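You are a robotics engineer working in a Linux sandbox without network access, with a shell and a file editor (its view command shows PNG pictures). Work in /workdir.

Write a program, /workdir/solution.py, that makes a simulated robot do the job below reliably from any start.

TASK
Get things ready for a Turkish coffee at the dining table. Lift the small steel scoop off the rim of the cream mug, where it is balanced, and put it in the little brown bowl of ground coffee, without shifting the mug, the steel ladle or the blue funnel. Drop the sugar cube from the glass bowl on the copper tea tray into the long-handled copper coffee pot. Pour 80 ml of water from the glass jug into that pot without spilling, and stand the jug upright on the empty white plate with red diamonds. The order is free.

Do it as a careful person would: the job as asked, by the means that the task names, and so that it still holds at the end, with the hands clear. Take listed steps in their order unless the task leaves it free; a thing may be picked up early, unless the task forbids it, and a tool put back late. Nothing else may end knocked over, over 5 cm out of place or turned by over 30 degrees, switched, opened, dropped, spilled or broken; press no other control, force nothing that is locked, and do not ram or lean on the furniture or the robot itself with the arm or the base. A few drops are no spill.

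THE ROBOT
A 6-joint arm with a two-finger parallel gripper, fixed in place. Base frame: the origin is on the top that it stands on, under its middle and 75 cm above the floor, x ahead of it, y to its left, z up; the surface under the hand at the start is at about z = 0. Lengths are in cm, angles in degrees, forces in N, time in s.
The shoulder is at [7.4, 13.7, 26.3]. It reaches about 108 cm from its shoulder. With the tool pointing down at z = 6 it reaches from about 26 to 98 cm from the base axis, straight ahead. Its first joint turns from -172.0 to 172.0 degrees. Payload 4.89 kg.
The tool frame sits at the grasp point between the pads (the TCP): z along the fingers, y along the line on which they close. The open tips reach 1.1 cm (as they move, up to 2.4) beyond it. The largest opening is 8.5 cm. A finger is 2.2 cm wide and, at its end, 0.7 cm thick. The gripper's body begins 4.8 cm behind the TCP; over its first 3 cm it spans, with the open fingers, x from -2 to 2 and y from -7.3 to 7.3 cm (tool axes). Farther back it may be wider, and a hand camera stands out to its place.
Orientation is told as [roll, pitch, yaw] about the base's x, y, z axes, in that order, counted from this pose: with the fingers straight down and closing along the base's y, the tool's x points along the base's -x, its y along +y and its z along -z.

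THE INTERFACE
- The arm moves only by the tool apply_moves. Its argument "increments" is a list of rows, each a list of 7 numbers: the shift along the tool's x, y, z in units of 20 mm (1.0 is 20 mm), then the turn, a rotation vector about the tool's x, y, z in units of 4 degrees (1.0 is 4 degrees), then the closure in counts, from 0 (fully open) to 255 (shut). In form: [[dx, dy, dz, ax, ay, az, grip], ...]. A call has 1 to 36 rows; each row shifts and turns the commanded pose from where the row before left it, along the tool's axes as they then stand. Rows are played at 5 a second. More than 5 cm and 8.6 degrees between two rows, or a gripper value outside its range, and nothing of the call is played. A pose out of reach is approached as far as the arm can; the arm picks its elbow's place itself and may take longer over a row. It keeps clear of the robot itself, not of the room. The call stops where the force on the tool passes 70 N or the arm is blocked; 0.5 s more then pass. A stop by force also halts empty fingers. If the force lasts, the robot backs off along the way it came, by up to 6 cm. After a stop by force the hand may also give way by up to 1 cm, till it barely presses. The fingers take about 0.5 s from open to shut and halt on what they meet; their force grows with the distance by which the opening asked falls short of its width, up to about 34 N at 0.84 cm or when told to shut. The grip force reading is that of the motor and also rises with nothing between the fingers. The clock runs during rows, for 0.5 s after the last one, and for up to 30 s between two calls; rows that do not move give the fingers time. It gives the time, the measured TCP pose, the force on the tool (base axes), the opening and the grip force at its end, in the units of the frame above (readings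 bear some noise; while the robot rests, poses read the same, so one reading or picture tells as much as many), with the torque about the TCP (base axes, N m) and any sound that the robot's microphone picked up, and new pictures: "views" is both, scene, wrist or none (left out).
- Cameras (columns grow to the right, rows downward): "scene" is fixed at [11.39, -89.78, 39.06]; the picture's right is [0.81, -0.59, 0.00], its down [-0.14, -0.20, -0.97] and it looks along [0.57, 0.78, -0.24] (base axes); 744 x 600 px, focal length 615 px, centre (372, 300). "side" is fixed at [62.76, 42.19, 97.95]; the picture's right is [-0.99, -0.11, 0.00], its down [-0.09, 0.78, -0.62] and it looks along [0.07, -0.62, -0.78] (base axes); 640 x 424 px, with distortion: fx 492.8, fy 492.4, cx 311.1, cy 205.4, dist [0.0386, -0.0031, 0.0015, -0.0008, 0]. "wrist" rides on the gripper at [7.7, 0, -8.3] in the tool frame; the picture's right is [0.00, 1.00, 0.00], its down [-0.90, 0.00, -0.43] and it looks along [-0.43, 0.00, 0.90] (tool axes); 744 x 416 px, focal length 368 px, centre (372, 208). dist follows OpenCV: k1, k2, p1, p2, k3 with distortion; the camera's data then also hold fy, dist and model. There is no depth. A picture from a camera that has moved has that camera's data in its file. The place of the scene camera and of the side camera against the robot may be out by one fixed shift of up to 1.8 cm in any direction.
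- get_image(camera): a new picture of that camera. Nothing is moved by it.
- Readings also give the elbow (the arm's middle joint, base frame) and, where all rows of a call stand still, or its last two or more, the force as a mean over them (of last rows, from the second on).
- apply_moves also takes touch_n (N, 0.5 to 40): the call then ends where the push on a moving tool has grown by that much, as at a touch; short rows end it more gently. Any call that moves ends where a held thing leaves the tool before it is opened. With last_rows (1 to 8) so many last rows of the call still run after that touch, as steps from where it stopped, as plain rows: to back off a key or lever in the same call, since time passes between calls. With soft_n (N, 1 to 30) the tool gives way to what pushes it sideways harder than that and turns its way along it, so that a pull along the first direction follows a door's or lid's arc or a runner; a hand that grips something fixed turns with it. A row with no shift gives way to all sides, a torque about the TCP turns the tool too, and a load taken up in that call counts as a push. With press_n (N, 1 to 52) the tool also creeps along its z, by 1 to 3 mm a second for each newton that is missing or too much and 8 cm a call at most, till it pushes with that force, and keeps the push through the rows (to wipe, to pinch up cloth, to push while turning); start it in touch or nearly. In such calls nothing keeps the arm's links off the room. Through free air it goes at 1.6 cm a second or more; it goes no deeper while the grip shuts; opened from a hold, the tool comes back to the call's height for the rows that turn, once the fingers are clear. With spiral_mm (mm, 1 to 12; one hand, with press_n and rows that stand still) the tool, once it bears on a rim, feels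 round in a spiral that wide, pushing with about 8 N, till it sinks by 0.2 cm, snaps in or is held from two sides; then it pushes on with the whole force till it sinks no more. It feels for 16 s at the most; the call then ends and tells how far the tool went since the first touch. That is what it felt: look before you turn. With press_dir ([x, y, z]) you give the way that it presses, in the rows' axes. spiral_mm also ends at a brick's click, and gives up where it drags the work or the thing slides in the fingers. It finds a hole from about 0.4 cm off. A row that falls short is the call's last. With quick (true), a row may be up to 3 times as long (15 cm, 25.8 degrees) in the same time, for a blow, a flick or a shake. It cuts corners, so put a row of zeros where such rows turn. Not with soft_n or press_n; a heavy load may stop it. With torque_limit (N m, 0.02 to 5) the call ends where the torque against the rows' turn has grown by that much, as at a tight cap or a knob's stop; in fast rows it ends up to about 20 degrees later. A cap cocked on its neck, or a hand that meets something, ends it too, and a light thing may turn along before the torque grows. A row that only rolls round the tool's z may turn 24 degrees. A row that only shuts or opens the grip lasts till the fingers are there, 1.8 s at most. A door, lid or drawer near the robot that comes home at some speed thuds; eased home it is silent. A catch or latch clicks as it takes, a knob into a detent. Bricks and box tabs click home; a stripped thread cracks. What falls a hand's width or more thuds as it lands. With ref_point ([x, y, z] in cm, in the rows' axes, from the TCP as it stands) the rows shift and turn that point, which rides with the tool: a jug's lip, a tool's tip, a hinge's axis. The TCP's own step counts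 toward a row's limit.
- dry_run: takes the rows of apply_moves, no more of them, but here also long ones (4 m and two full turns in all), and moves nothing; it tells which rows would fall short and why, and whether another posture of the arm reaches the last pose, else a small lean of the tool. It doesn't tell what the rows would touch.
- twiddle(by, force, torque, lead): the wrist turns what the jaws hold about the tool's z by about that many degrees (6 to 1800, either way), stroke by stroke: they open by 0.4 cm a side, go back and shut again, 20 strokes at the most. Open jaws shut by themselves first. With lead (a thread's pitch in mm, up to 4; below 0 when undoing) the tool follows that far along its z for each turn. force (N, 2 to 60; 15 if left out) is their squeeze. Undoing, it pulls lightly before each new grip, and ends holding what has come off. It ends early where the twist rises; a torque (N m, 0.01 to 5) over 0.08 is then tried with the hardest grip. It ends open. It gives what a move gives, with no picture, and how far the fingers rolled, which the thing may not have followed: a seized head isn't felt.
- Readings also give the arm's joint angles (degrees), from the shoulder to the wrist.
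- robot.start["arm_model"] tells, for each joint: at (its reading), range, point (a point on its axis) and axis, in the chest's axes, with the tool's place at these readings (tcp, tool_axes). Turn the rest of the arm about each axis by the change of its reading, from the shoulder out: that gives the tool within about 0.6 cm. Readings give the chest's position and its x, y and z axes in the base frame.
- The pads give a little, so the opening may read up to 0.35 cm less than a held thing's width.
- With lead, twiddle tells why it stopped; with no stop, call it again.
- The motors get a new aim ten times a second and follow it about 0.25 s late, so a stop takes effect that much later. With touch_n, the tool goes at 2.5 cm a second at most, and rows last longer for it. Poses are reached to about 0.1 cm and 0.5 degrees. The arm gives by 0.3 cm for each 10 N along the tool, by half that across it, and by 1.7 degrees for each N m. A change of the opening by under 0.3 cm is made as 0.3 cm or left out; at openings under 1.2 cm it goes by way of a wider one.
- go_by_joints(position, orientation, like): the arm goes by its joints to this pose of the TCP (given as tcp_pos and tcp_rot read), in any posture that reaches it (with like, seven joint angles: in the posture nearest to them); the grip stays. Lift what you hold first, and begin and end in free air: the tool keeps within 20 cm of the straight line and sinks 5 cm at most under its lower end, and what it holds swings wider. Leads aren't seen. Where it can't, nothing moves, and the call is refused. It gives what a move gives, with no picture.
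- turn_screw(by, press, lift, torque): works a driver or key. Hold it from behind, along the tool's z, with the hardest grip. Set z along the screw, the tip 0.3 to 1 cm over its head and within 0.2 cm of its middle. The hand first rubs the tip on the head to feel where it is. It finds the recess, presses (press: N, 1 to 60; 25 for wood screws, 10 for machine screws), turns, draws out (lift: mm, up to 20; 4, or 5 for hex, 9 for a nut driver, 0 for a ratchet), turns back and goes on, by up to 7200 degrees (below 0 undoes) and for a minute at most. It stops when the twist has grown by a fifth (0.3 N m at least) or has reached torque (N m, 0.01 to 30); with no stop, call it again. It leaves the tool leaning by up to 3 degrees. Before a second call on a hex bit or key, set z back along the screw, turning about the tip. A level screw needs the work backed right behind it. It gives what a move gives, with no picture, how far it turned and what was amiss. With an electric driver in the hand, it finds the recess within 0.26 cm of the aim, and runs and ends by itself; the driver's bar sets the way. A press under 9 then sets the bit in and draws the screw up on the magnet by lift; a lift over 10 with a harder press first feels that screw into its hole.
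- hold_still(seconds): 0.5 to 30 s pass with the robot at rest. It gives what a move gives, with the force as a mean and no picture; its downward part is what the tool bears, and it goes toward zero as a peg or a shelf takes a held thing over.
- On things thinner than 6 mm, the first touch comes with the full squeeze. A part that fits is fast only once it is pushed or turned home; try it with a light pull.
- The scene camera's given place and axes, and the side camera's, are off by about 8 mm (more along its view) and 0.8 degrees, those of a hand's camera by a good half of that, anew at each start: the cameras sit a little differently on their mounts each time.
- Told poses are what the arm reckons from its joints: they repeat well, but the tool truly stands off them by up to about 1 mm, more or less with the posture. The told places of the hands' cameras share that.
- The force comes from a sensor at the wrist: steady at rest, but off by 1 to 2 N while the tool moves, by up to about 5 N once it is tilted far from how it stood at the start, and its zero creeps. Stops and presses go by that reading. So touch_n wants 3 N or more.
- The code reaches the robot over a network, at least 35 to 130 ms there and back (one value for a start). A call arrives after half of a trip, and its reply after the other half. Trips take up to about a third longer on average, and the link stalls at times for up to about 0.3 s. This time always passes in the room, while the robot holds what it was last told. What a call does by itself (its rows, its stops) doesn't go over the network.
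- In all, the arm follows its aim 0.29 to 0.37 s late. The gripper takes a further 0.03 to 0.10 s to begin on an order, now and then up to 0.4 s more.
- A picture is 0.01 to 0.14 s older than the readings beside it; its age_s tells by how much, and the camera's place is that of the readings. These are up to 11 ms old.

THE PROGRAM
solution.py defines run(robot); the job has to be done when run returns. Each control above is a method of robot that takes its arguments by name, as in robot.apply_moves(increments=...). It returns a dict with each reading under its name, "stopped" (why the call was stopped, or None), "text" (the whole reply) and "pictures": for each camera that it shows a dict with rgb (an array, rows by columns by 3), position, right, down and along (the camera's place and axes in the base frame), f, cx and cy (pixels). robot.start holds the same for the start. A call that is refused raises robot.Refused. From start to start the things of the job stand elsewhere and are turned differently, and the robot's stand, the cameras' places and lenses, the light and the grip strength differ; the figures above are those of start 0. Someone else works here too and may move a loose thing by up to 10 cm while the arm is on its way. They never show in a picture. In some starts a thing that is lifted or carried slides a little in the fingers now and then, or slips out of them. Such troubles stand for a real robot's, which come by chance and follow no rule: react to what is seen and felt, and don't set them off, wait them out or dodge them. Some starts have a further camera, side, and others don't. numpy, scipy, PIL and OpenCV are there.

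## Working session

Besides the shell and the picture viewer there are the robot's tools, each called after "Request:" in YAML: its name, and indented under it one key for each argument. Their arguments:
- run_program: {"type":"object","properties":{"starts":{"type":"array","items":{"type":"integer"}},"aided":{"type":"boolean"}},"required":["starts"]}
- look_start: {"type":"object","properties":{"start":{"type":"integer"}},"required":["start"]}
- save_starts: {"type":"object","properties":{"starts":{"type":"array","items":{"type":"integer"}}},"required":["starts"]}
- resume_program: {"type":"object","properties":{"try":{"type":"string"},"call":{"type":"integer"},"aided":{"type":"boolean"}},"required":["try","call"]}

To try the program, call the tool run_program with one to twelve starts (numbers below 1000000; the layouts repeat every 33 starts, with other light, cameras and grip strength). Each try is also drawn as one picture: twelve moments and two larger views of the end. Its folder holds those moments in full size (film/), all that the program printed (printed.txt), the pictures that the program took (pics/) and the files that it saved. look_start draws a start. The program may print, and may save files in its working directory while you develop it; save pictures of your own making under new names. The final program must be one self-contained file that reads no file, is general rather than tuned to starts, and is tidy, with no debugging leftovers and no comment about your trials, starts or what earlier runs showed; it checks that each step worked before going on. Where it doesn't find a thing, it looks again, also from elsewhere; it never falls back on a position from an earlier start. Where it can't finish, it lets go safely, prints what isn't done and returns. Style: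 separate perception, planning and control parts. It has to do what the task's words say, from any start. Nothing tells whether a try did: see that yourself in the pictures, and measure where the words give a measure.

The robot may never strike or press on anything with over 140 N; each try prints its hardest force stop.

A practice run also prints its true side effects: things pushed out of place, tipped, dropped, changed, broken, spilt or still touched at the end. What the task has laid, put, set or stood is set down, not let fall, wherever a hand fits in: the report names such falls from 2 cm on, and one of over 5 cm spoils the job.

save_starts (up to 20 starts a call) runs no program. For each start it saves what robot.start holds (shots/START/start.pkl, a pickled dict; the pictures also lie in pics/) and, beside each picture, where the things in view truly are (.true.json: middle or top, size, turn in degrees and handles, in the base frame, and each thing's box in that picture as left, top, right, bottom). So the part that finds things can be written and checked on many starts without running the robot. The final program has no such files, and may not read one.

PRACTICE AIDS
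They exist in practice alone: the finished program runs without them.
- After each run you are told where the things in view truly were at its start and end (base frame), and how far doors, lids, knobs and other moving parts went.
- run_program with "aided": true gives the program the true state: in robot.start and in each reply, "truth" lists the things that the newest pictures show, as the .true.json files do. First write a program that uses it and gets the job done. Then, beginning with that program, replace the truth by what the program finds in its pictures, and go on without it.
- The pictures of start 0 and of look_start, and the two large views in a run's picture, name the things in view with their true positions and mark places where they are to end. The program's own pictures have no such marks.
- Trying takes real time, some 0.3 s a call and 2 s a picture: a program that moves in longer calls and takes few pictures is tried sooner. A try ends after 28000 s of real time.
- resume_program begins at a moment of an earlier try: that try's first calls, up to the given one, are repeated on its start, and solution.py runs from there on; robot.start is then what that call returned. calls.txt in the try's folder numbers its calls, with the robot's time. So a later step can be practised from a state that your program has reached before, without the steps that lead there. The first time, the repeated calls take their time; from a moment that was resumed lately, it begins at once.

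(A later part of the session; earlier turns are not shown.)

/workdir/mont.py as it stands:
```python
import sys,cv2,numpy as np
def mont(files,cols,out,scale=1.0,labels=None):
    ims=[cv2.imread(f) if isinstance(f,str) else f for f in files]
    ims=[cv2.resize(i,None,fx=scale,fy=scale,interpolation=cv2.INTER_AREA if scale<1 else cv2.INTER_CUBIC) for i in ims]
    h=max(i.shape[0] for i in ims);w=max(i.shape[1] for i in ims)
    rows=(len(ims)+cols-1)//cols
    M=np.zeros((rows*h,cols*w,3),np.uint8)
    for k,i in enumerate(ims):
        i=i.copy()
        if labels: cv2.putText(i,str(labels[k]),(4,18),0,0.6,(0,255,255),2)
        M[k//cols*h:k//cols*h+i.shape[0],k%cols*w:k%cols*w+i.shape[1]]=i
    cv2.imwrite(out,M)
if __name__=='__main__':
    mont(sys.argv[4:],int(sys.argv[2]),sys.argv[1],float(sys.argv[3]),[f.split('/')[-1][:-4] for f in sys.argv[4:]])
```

View /workdir/v/a.png

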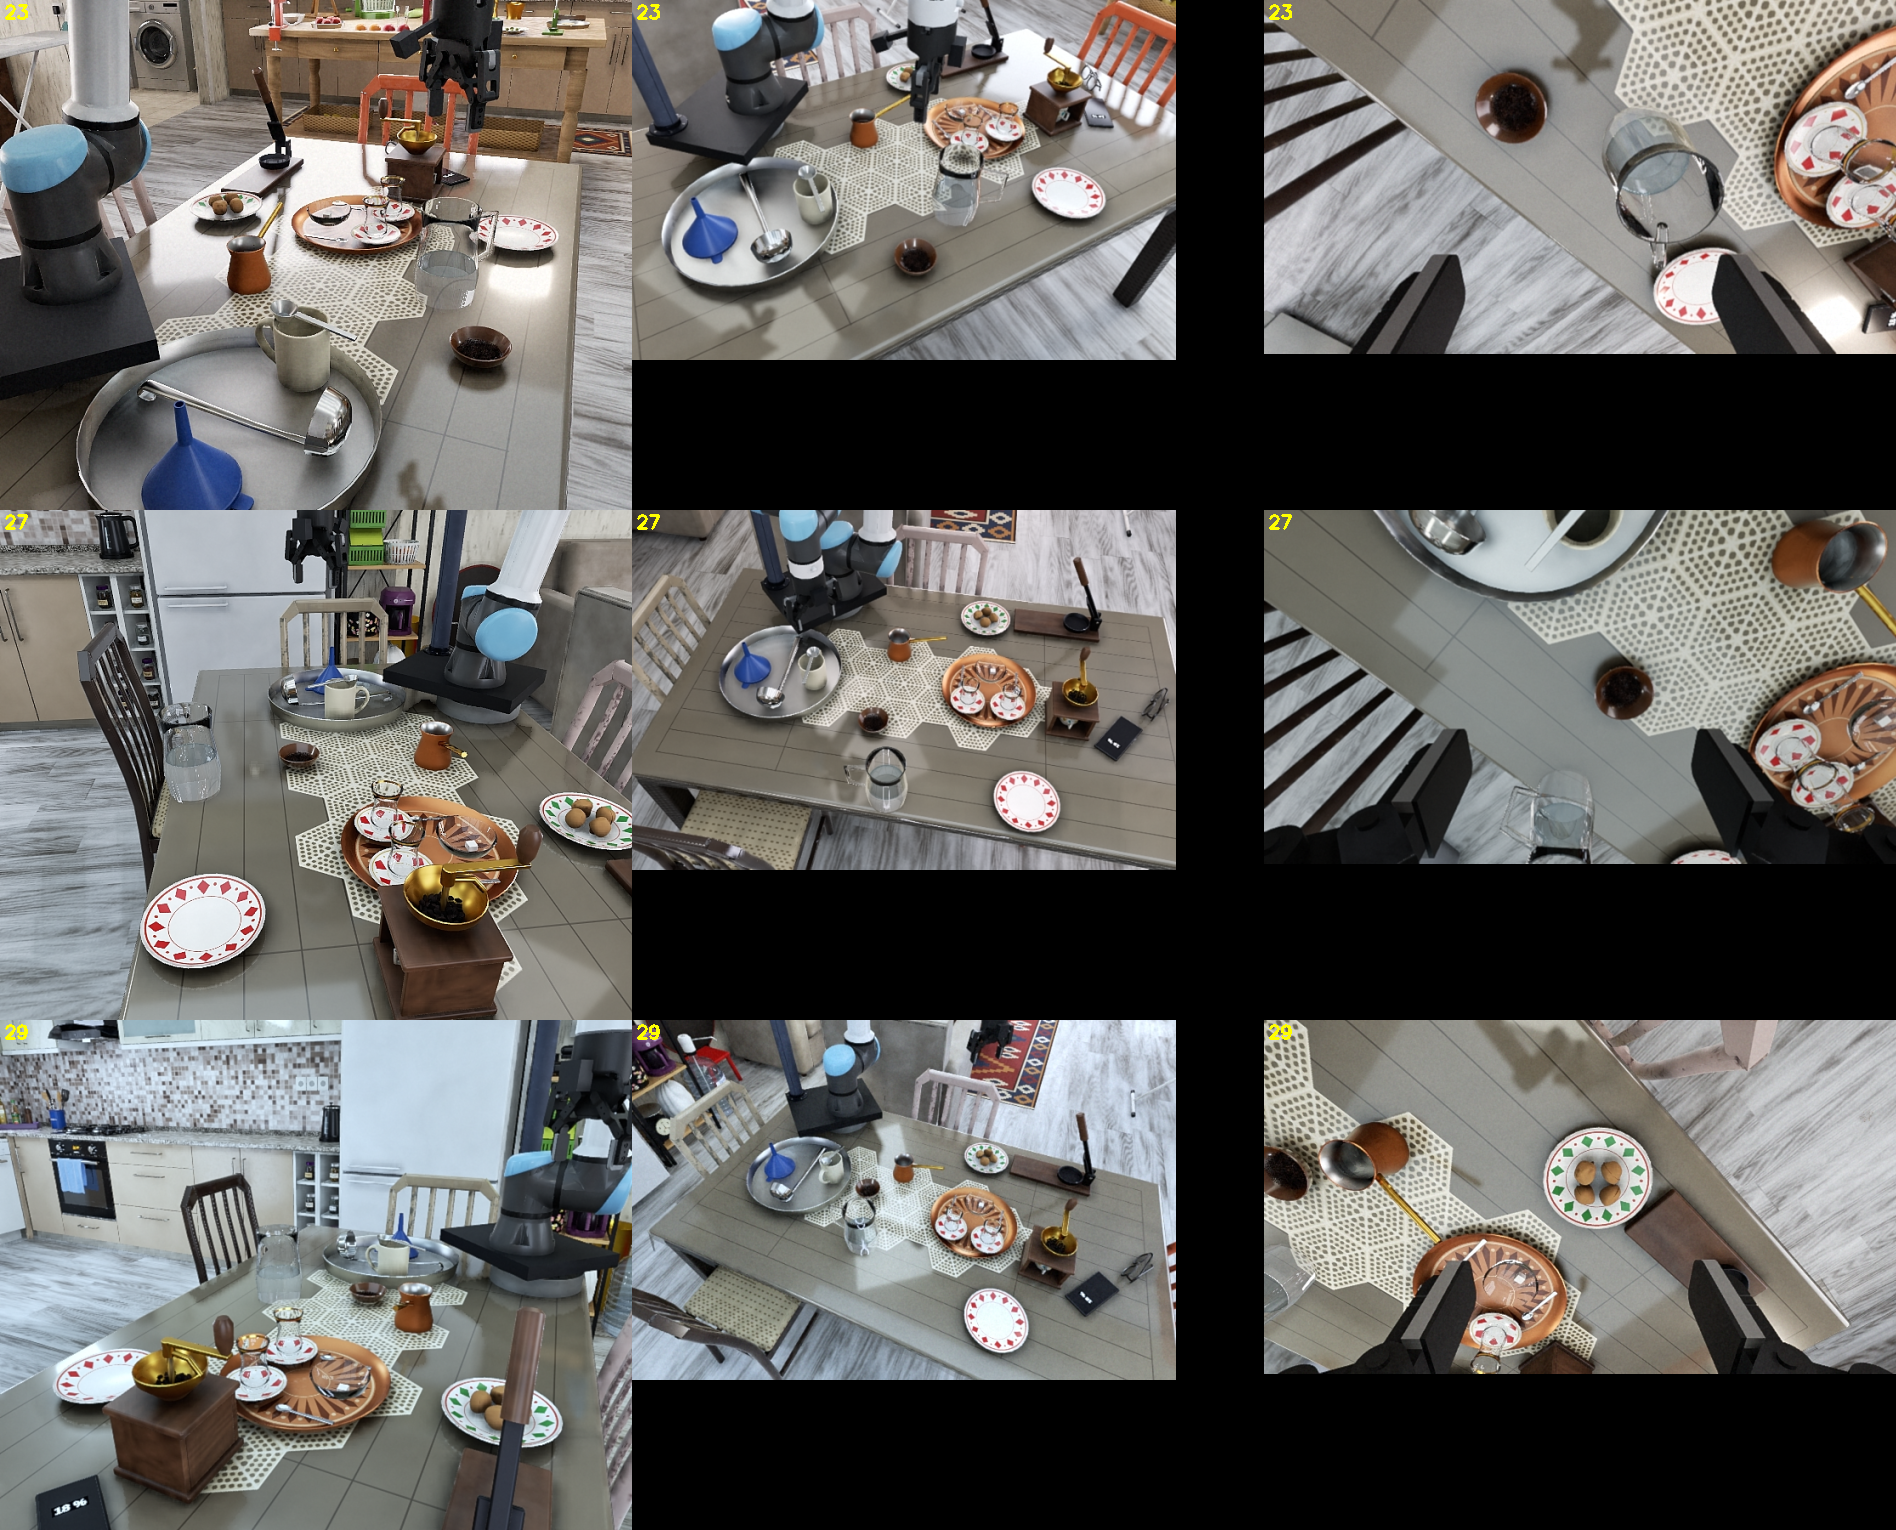

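View /workdir/v/b.png

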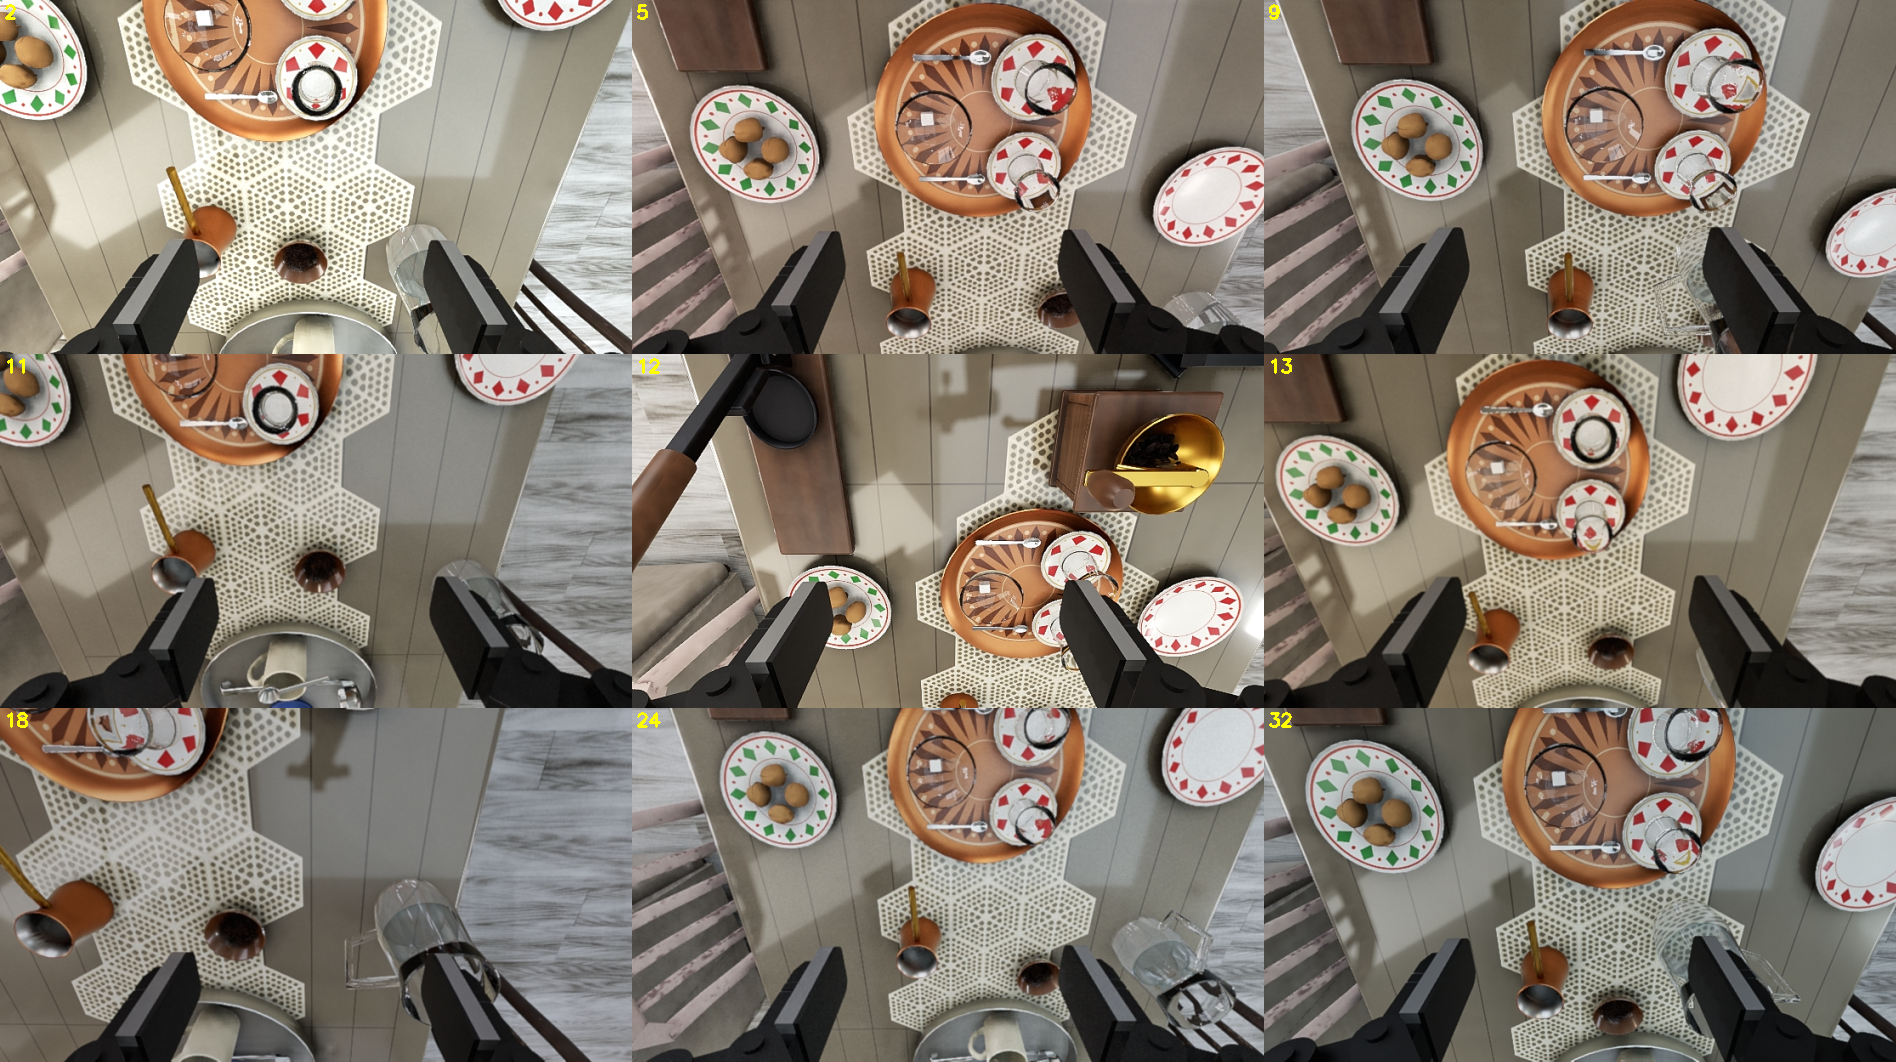

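```bash
mkdir -p /workdir/dev; cd /workdir; cat > dev/base0.py <<'E'
import pickle, time
import numpy as np, cv2
from scipy.spatial.transform import Rotation as Rot
R0 = np.diag([-1.0, 1.0, -1.0])
UP = np.array([0.0, 0.0, 1.0])
def unit(v):
    v = np.asarray(v, float); return v / np.linalg.norm(v)
def turn(axis, deg): return Rot.from_rotvec(unit(axis) * np.radians(deg)).as_matrix()
def rpy2R(r): return Rot.from_euler('xyz', r, degrees=True).as_matrix() @ R0
def R2rpy(R): return Rot.from_matrix(R @ R0.T).as_euler('xyz', degrees=True)
def heading(deg): return np.array([np.cos(np.radians(deg)), np.sin(np.radians(deg)), 0.0])
def axes(z, y):
    z = unit(z); y = unit(np.asarray(y, float) - z * np.dot(y, z)); return np.column_stack([np.cross(y, z), y, z])
CAM_P = np.array([7.7, 0, -8.3])
CAM_R = np.column_stack([[0, 1, 0], unit([-0.902, 0, -0.431]), unit([-0.431, 0, 0.902])])
def look_pose(eye, target, right):
    al = unit(np.asarray(target, float) - eye); r = unit(np.asarray(right, float) - al * np.dot(right, al))
    Rc = np.column_stack([r, np.cross(al, r), al]); R = Rc @ CAM_R.T
    return np.asarray(eye, float) - R @ CAM_P, R
class Kin:
    def __init__(s, start):
        m = start['arm_model']; c = np.array(start['chest position'])
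        P = np.array(m['point']) + c; A = np.array(m['axis']); s.lim = np.array(m['range'])[[0, 1, 3, 4, 5, 6]]
        n = A[1]; flat = lambda v: v - n * (v @ n)
        s.base = P[0]; s.d4 = (P[5] - P[0]) @ n
        s.a2 = np.linalg.norm(flat(P[3] - P[1])); s.a3 = np.linalg.norm(flat(P[4] - P[3]))
        s.d5 = -(P[6] - P[5]) @ A[5]; s.d6 = (np.array(m['tcp']) + c - P[5]) @ A[6]
    def ik(s, p, R, flip=1):
        z = R[:, 2]; W = p - s.d6 * z - s.base; r = np.hypot(W[0], W[1])
        if r < s.d4 + 1: return None
        q1 = np.arctan2(W[1], W[0]) - np.arcsin(s.d4 / r)
        u = np.array([np.cos(q1), np.sin(q1), 0]); n = np.array([-u[1], u[0], 0])
        a5 = flip * unit(np.cross(n, z)); q5 = flip * np.arccos(n @ z)
        W1 = W + s.d5 * a5; x, h = W1 @ u, W1[2]; d = np.hypot(x, h)
        c3 = (d * d - s.a2 ** 2 - s.a3 ** 2) / (2 * s.a2 * s.a3)
        if abs(c3) > 1: return None
        q3 = np.arccos(c3); q2 = np.arctan2(x, h) - np.arctan2(s.a3 * np.sin(q3), s.a2 + s.a3 * c3)
        pitch = np.arctan2(a5[2], -a5 @ u); q4 = q2 + q3 - pitch
        q4 = (q4 + np.radians(76)) % (2 * np.pi) - np.radians(76)
        q6 = np.arctan2(np.cross(a5, R[:, 0]) @ z, a5 @ R[:, 0])
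        return np.degrees([q1, q2, q3, q4, q5, q6])
class Arm:
    def __init__(s, robot):
        s.r = robot; s.last = robot.start; s.grip = 0; s.kin = Kin(robot.start) if 'arm_model' in robot.start else None; s.sync(); s.log = []
    def meas(s): return np.array(s.last['tcp_pos']), rpy2R(s.last['tcp_rot'])
    def sync(s): s.p, s.R = s.meas()
    def joints(s, p, R):
        q = s.kin.ik(p, R)
        if q is None: print('no ik', p); return False
        try: s.last = s.r.go_by_joints(position=list(map(float, p)), orientation=list(map(float, R2rpy(R))), like=[float(x) for x in np.insert(q, 2, 0)])
        except s.r.Refused as e:
            print('refused', e); return False
        s.p, s.R = np.array(p, float), R
        return True
    def rows(s, poses, grip):
        out = []; p, R = s.p, s.R
        for p2, R2 in poses:
            out.append([*(R.T @ (p2 - p) / 2), *(np.degrees(Rot.from_matrix(R.T @ R2).as_rotvec()) / 4), grip]); p, R = p2, R2
        return [[float(x) for x in r] for r in out]
    def follow(s, poses, **kw):
        kw.setdefault('views', 'none')
        for i in range(0, len(poses), 36):
            part = poses[i:i + 36]
            s.last = s.r.apply_moves(increments=s.rows(part, s.grip), **kw)
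            s.p, s.R = part[-1]
            if s.last['stopped']: print('STOP', s.last['stopped']); s.sync(); break
        return s.last
    def line(s, p, R=None, step=4.0, ang=7.0, about=None, **kw):
        R = s.R if R is None else R; p = np.array(p, float); rv = Rot.from_matrix(s.R.T @ R).as_rotvec()
        n = int(max(1, np.ceil(np.linalg.norm(p - s.p) / step), np.ceil(np.degrees(np.linalg.norm(rv)) / ang)))
        a = np.zeros(3) if about is None else np.array(about, float); A, B = s.p + s.R @ a, p + R @ a
        poses = []
        for k in range(1, n + 1):
            Rk = s.R @ Rot.from_rotvec(rv * k / n).as_matrix(); poses.append((A + (B - A) * k / n - Rk @ a, Rk))
        return s.follow(poses, **kw)
    def set_grip(s, g, n=1):
        s.grip = g; return s.follow([(s.p, s.R)] * n)
    def pic(s, cam='wrist', tag=''):
        r = s.r.get_image(camera=cam); d = dict(r['pictures'][cam]); d['tag'] = tag; d['cam'] = cam
        d['read'] = {k: v for k, v in s.last.items() if k not in ('pictures', 'text')}; d['truth'] = r.get('truth'); s.log.append(d); return d
    def save(s): pickle.dump(s.log, open('log.pkl', 'wb'))
def things(rep):
    t = rep['truth']; t = t['things'] if isinstance(t, dict) else t
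    return {x['name']: x for x in t}
E
cat > dev/e1.py <<'E'
def run(robot):
    a = Arm(robot); print(type(robot.start['truth'])); T = things(robot.start)
    print(a.kin.__dict__, a.kin.ik(*a.meas()), robot.start['joint angles'])
    r = robot.hold_still(seconds=2); print(r['text']); print({k: v for k, v in r.items() if k != 'text'})
    j = T['glass jug']; h = heading(j['yaw']); J = np.array(j['centre']) - 2.85 * h; J[2] = 0
    print('jug', J)
    def view(eye, tgt, right, tag):
        p, R = look_pose(np.array(eye, float), tgt, right)
        if a.joints(p, R):
            print(tag, p.round(1), a.last['tcp_pos'], a.last['joint angles'], a.kin.ik(p, R).round(1), a.last['contact_force'], a.last['t']); a.pic(tag=tag)
    view(J + [-3, 0, 40], J + [3, 0, 0], [0, 1, 0], 'jugtop')
    print(a.last['text'])
    s = np.cross(h, UP); s = s if s[0] < 0 else -s
    view(J + s * 30 + [0, 0, 32], J + [0, 0, 9] + 2 * h, np.cross(UP, -s), 'jug45')
    view(J + s * 32 + [0, 0, 16], J + [0, 0, 10] + 2 * h, np.cross(UP, -s), 'jugside')
    view(J + s * 30 + [0, 0, 42], J + [0, 0, 9] + 2 * h, np.cross(UP, -s), 'jug50')
    S = np.array(T['coffee scoop']['centre'])
    view(S + [-22, 0, 25], S, [0, 1, 0], 'scoop45')
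    view(S + [-14, 0, 14], S, [0, 1, 0], 'scoopnear')
    view(S + [-20, 0, 7], S, [0, 1, 0], 'scoopside')
    view(S + [-22, 0, 25], S, [0, 1, 0], 'scoop45')
    B = np.array(T['ground coffee bowl']['centre'])
    view(B + [-4, 0, 20], B + [2, 0, 0], [0, 1, 0], 'bowl')
    P = np.array([77, -43, 9])
    view(P + [-2, 0, 22], P + [2, 0, 0], [0, 1, 0], 'pot')
    view(P + [-12, 12, 18], P + [0, 0, -3], [1, 1, 0], 'pot2')
    C = np.array(T['sugar cube']['centre'])
    view(C + [-7, 0, 22], C, [0, 1, 0], 'cube')
    print(a.line(a.p + [0, 0, 5])['text'])
    a.save()
E
cat dev/base0.py dev/e1.py > solution.py
```

```text
(no output)
```

Request:
run_program:
  starts: [0]
  aided: true

```text
start 0: the program ran to its end; ended at 27 s after 24 calls; force stops 0; side effects: none; picture: runs/003_start0/film.png
truly, at the start (base frame, cm): ladle middle [111.0, -27.0, 4.8], turned 90.0 degrees; funnel middle [122.0, -26.0, 6.7], turned 90.0 degrees; mug middle [101.0, -27.8, 5.2], turned -90.0 degrees; coffee scoop middle [101.0, -24.3, 9.9], turned 90.0 degrees; ground coffee bowl middle [81.3, -27.4, 1.5], turned 71.0 degrees; sugar cube middle [46.1, -39.4, 1.5], turned 4.0 degrees; copper coffee pot middle [71.5, -43.0, 5.3], turned 180.0 degrees; glass jug middle [81.9, -1.9, 8.5], turned 66.0 degrees; meze plate middle [51.9, -2.2, 1.3], turned -111.0 degrees
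truly, at the end (base frame, cm): ladle middle [111.0, -27.0, 4.8], turned 90.0 degrees; funnel middle [122.0, -26.0, 6.7], turned 90.0 degrees; mug middle [101.0, -27.8, 5.2], turned -90.0 degrees; coffee scoop middle [101.0, -24.3, 9.9], turned 90.0 degrees; ground coffee bowl middle [81.3, -27.4, 1.5], turned 71.0 degrees; sugar cube middle [46.1, -39.4, 1.5], turned 4.0 degrees; copper coffee pot middle [71.5, -43.0, 5.3], turned 180.0 degrees; glass jug middle [81.9, -1.9, 8.5], turned 66.0 degrees; meze plate middle [51.9, -2.2, 1.3], turned -111.0 degrees; sugar bowl middle [47.0, -38.5, 2.0], turned 0.0 degrees; tea glass middle [41.0, -26.0, 5.6], turned 0.0 degrees; tea spoon middle [38.5, -36.1, 0.6], turned 90.0 degrees; tea tray middle [47.0, -32.0, 1.0], turned 0.0 degrees; tea glass middle [53.0, -26.0, 5.6], turned 0.0 degrees; tea spoon middle [55.5, -36.1, 0.6], turned 90.0 degrees; tea saucer middle [41.0, -26.0, 1.5], turned 0.0 degrees
]
jugtop [82.7 -4.5 29.8] [82.69, -4.52, 29.79] [-12.2, 53.4, 0.0, 30.5, 67.5, 93.7, -11.9] [-12.3  53.8  29.8  66.9  93.6 -11.7] [-0.1, 0.2, 0.2] 5.0
t: 5.0
tcp_pos: [82.69, -4.52, 29.79]
tcp_rot: [-0.1, 16.8, 0.2]
contact_force: [-0.1, 0.2, 0.2]
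moment: [-0.04, -0.04, 0.0]
gripper_width: 8.51
grasp_force: 0.0
joint angles: [-12.2, 53.4, 0.0, 30.5, 67.5, 93.7, -11.9]
elbow: [39.5, -6.61, 51.59]
chest position: [-0.01, -0.0, 26.29]
chest axes: [[1.0, -0.0001, 0.0], [0.0001, 1.0, 0.0], [0.0, 0.0, 1.0]]
jug45 [63.3  3.9 28.1] [63.29, 3.89, 28.11] [-7.7, 6.7, 0.0, 119.8, 153.1, 94.4, 13.2] [ -7.6   6.7 119.8 153.2  94.7  13.4] [0.0, -1.6, -0.3] 7.7
jugside [62.   4.6 17.3] [61.98, 4.56, 17.33] [-3.4, 32.5, 0.0, 135.7, 220.7, 103.3, 10.7] [ -3.3  32.7 135.6 221.  103.5  10.9] [-0.1, -2.3, 0.0] 10.0
jug50 [62.4  4.2 36.3] [62.42, 4.19, 36.26] [-8.5, 1.9, 0.0, 106.3, 124.9, 92.2, 13.8] [ -8.5   1.9 106.2 124.9  92.2  13.7] [-0.4, -1.0, 0.2] 12.8
scoop45 [ 88.7 -24.3  29. ] [88.65, -24.32, 29.01] [-27.4, 45.7, 0.0, 53.3, 112.7, 82.6, -26.3] [-27.4  45.5  53.5 113.2  82.8 -26.5] [-0.5, -0.9, 0.1] 14.8
scoopnear [ 97.  -24.3  18.6] [97.04, -24.29, 18.63] [-25.2, 62.0, 0.0, 39.4, 119.0, 81.8, -23.9] [-25.2  61.9  39.7 119.3  81.8 -24. ] [-1.0, -1.0, 0.1] 16.1
scoopside [ 92.3 -24.3  16.5] [92.33, -24.27, 16.5] [-29.8, 53.3, 0.0, 75.8, 170.3, 69.4, -22.2] [-29.9  53.3  75.7 170.1  69.3 -22.1] [-0.3, -1.5, 0.2] 18.0
scoop45 [ 88.7 -24.3  29. ] [88.6, -24.25, 28.99] [-27.4, 45.4, 0.0, 53.8, 113.3, 82.7, -26.5] [-27.4  45.5  53.5 113.2  82.8 -26.5] [0.1, -0.1, 0.5] 20.1
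bowl [ 83.6 -27.4  12.1] [83.65, -27.46, 12.11] [-27.6, 60.4, 0.0, 44.1, 96.8, 94.1, -27.2] [-27.6  60.4  44.2  96.7  94.1 -27.3] [-0.5, -0.1, 0.1] 21.4
no ik [ 80.24834969 -43.          20.96830894]
pot2 [ 71.7 -37.7  20.7] [71.63, -37.66, 20.71] [-39.7, 35.8, 0.0, 82.9, 132.1, 91.2, 5.1] [-39.6  35.8  82.8 132.   91.2   5.2] [-0.3, -0.3, -0.2] 23.1
cube [ 45.6 -39.4  14.2] [45.57, -39.4, 14.21] [-56.0, 24.2, 0.0, 107.6, 127.4, 96.3, -55.8] [-55.8  24.3 107.4 127.2  96.5 -55.6] [-0.2, -0.8, -0.3] 25.3
t: 26.4
tcp_pos: [45.57, -39.4, 19.24]
tcp_rot: [0.1, 7.7, 0.0]
contact_force: [0.3, 0.5, 0.0]
moment: [-0.07, 0.04, 0.01]
gripper_width: 8.51
grasp_force: 0.1
joint angles: [-56.0, 19.8, 0.0, 104.8, 120.3, 96.3, -55.7]
elbow: [14.69, -11.6, 66.29]
joints allow a turn about the tool's z of: [230.0, -120.0]
chest position: [-0.01, -0.0, 26.29]
chest axes: [[1.0, 0.0, 0.0], [0.0, 1.0, 0.0], [0.0, 0.0, 1.0]]
```

```bash
cd /workdir; ls runs/003_start0 runs/003_start0/pics; head -30 runs/003_start0/printed.txt | cut -c1-900; head -8 runs/003_start0/calls.txt | cut -c1-300; python3 mont.py v/a.png 2 1.3 $(ls runs/003_start0/pics/*wrist.png | head -5 | tail -4);  python3 mont.py v/b.png 2 1.3 $(ls runs/003_start0/pics/*wrist.png | tail -7 | grep -v xxx)
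```

```text
runs/003_start0:
calls.txt
film
film.png
log.pkl
pics
printed.txt
solution.py

runs/003_start0/pics:
000_scene.json
000_scene.png
000_side.json
000_side.png
000_wrist.json
000_wrist.png
003_wrist.json
003_wrist.png
006_wrist.json
006_wrist.png
008_wrist.json
008_wrist.png
011_wrist.json
011_wrist.png
013_wrist.json
013_wrist.png
015_wrist.json
015_wrist.png
018_wrist.json
018_wrist.png
020_wrist.json
020_wrist.png
022_wrist.json
022_wrist.png
025_wrist.json
025_wrist.png
027_wrist.json
027_wrist.png
<class 'list'>
{'lim': array([[-170.,  170.],
       [ -95.,  112.],
       [   2.,  164.],
       [ -66.,  273.],
       [-170.,  170.],
       [-175.,  175.]]), 'base': array([ 5.99,  0.  , 26.29]), 'd4': np.float64(13.396568), 'a2': np.float64(42.49899163931758), 'a3': np.float64(39.1986235656824), 'd5': np.float64(9.998149999999994), 'd6': np.float64(24.204209999999996)} [ -5.79090429  -5.70341172 106.63513593 101.04130371  90.08939984
  -5.79090251] [-5.8, -5.7, 0.0, 106.6, 101.0, 90.1, -5.8]
t: 2.6
tcp_pos: [51.42, 8.82, 36.96]
tcp_rot: [-0.1, -0.1, 0.0]
contact_force: [0.0, 0.1, 0.0]
mean force: [0.02, -0.01, -0.01]
moment: [-0.02, 0.0, 0.0]
gripper_width: 8.51
grasp_force: 0.0
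joint angles: [-5.8, -5.7, 0.0, 106.6, 101.0, 90.1, -5.8]
elbow: [1.9, 1.11, 68.58]
chest position: [-0.01, -0.0, 26.29]
chest axes: [[1.0, 0.0, 0.0], [0.0, 1.0, 0.0], [0.0, 0.0, 1.0]]
{'stopped': None, 't': 2.6, 'tcp_pos': [51.42, 8.82, 36.96], 'tcp_rot': [-0.1, -0.1, 0.0], 'contact_force': [0.0, 0.1, 0.0], 'mean force': [0.02, -0.01, -0.01], 'moment': [-0.02, 0.0, 0.0], 'gripper_width': 8.51, 'grasp_force': 0.0, 'joint angles': [-5.8, -5.7, 0.0, 106.6, 101.0, 90.1, -5.8], 'elbow': [1.9, 1.11, 68.58], 'chest position': [-0.01, -0.0, 26.29], 'chest axes': [[1.0, 0.0, 0.0], [0.0, 1.0, 0.0], [0.0, 0.0, 1.0]], 'truth': [{'name': 'ladle', 'centre': [111.0, -27.0, 4.8], 'size': [30.9, 8.2, 8.7], 'yaw': 90.0, 'tilt': 0, 'foot_top_z': [0.4, 9.1], 'handles': [[110.9, -32.6, 2.1]]}, {'name': 'funnel', 'centre': [122.0, -26.0, 6.7], 'size': [13.5, 11.5, 12.5], 'yaw': 90.0, 'tilt': 0, 'foot_top_z': [0.4, 12.9]}, {'name': 'mug', 'centre': [101.0, -27.8, 5.2], 'size': [11.6, 7.8, 9.5], 'yaw': -90.0, 'tilt': 0, 'foot_top_z': [0.4, 9.9], 'handles': [[101.0, -33.2, 5.9]]}, {'name': 'c
jug [80.74080057 -4.50360455  0.        ]
jugtop [82.7 -4.5 29.8] [82.69, -4.52, 29.79] [-12.2, 53.4, 0.0, 30.5, 67.5, 93.7, -11.9] [-12.3  53.8  29.8  66.9  93.6 -11.7] [-0.1, 0.2, 0.2] 5.0
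t: 5.0
tcp_pos: [82.69, -4.52, 29.79]
tcp_rot: [-0.1, 16.8, 0.2]
contact_force: [-0.1, 0.2, 0.2]
moment: [-0.04, -0.04, 0.0]
gripper_width: 8.51
grasp_force: 0.0
1 2.6 s hold_still
2 5.0 s go_by_joints
3 5.0 s get_image
4 7.7 s go_by_joints
5 7.7 s get_image
6 10.0 s go_by_joints
7 10.0 s get_image
8 12.8 s go_by_joints
```

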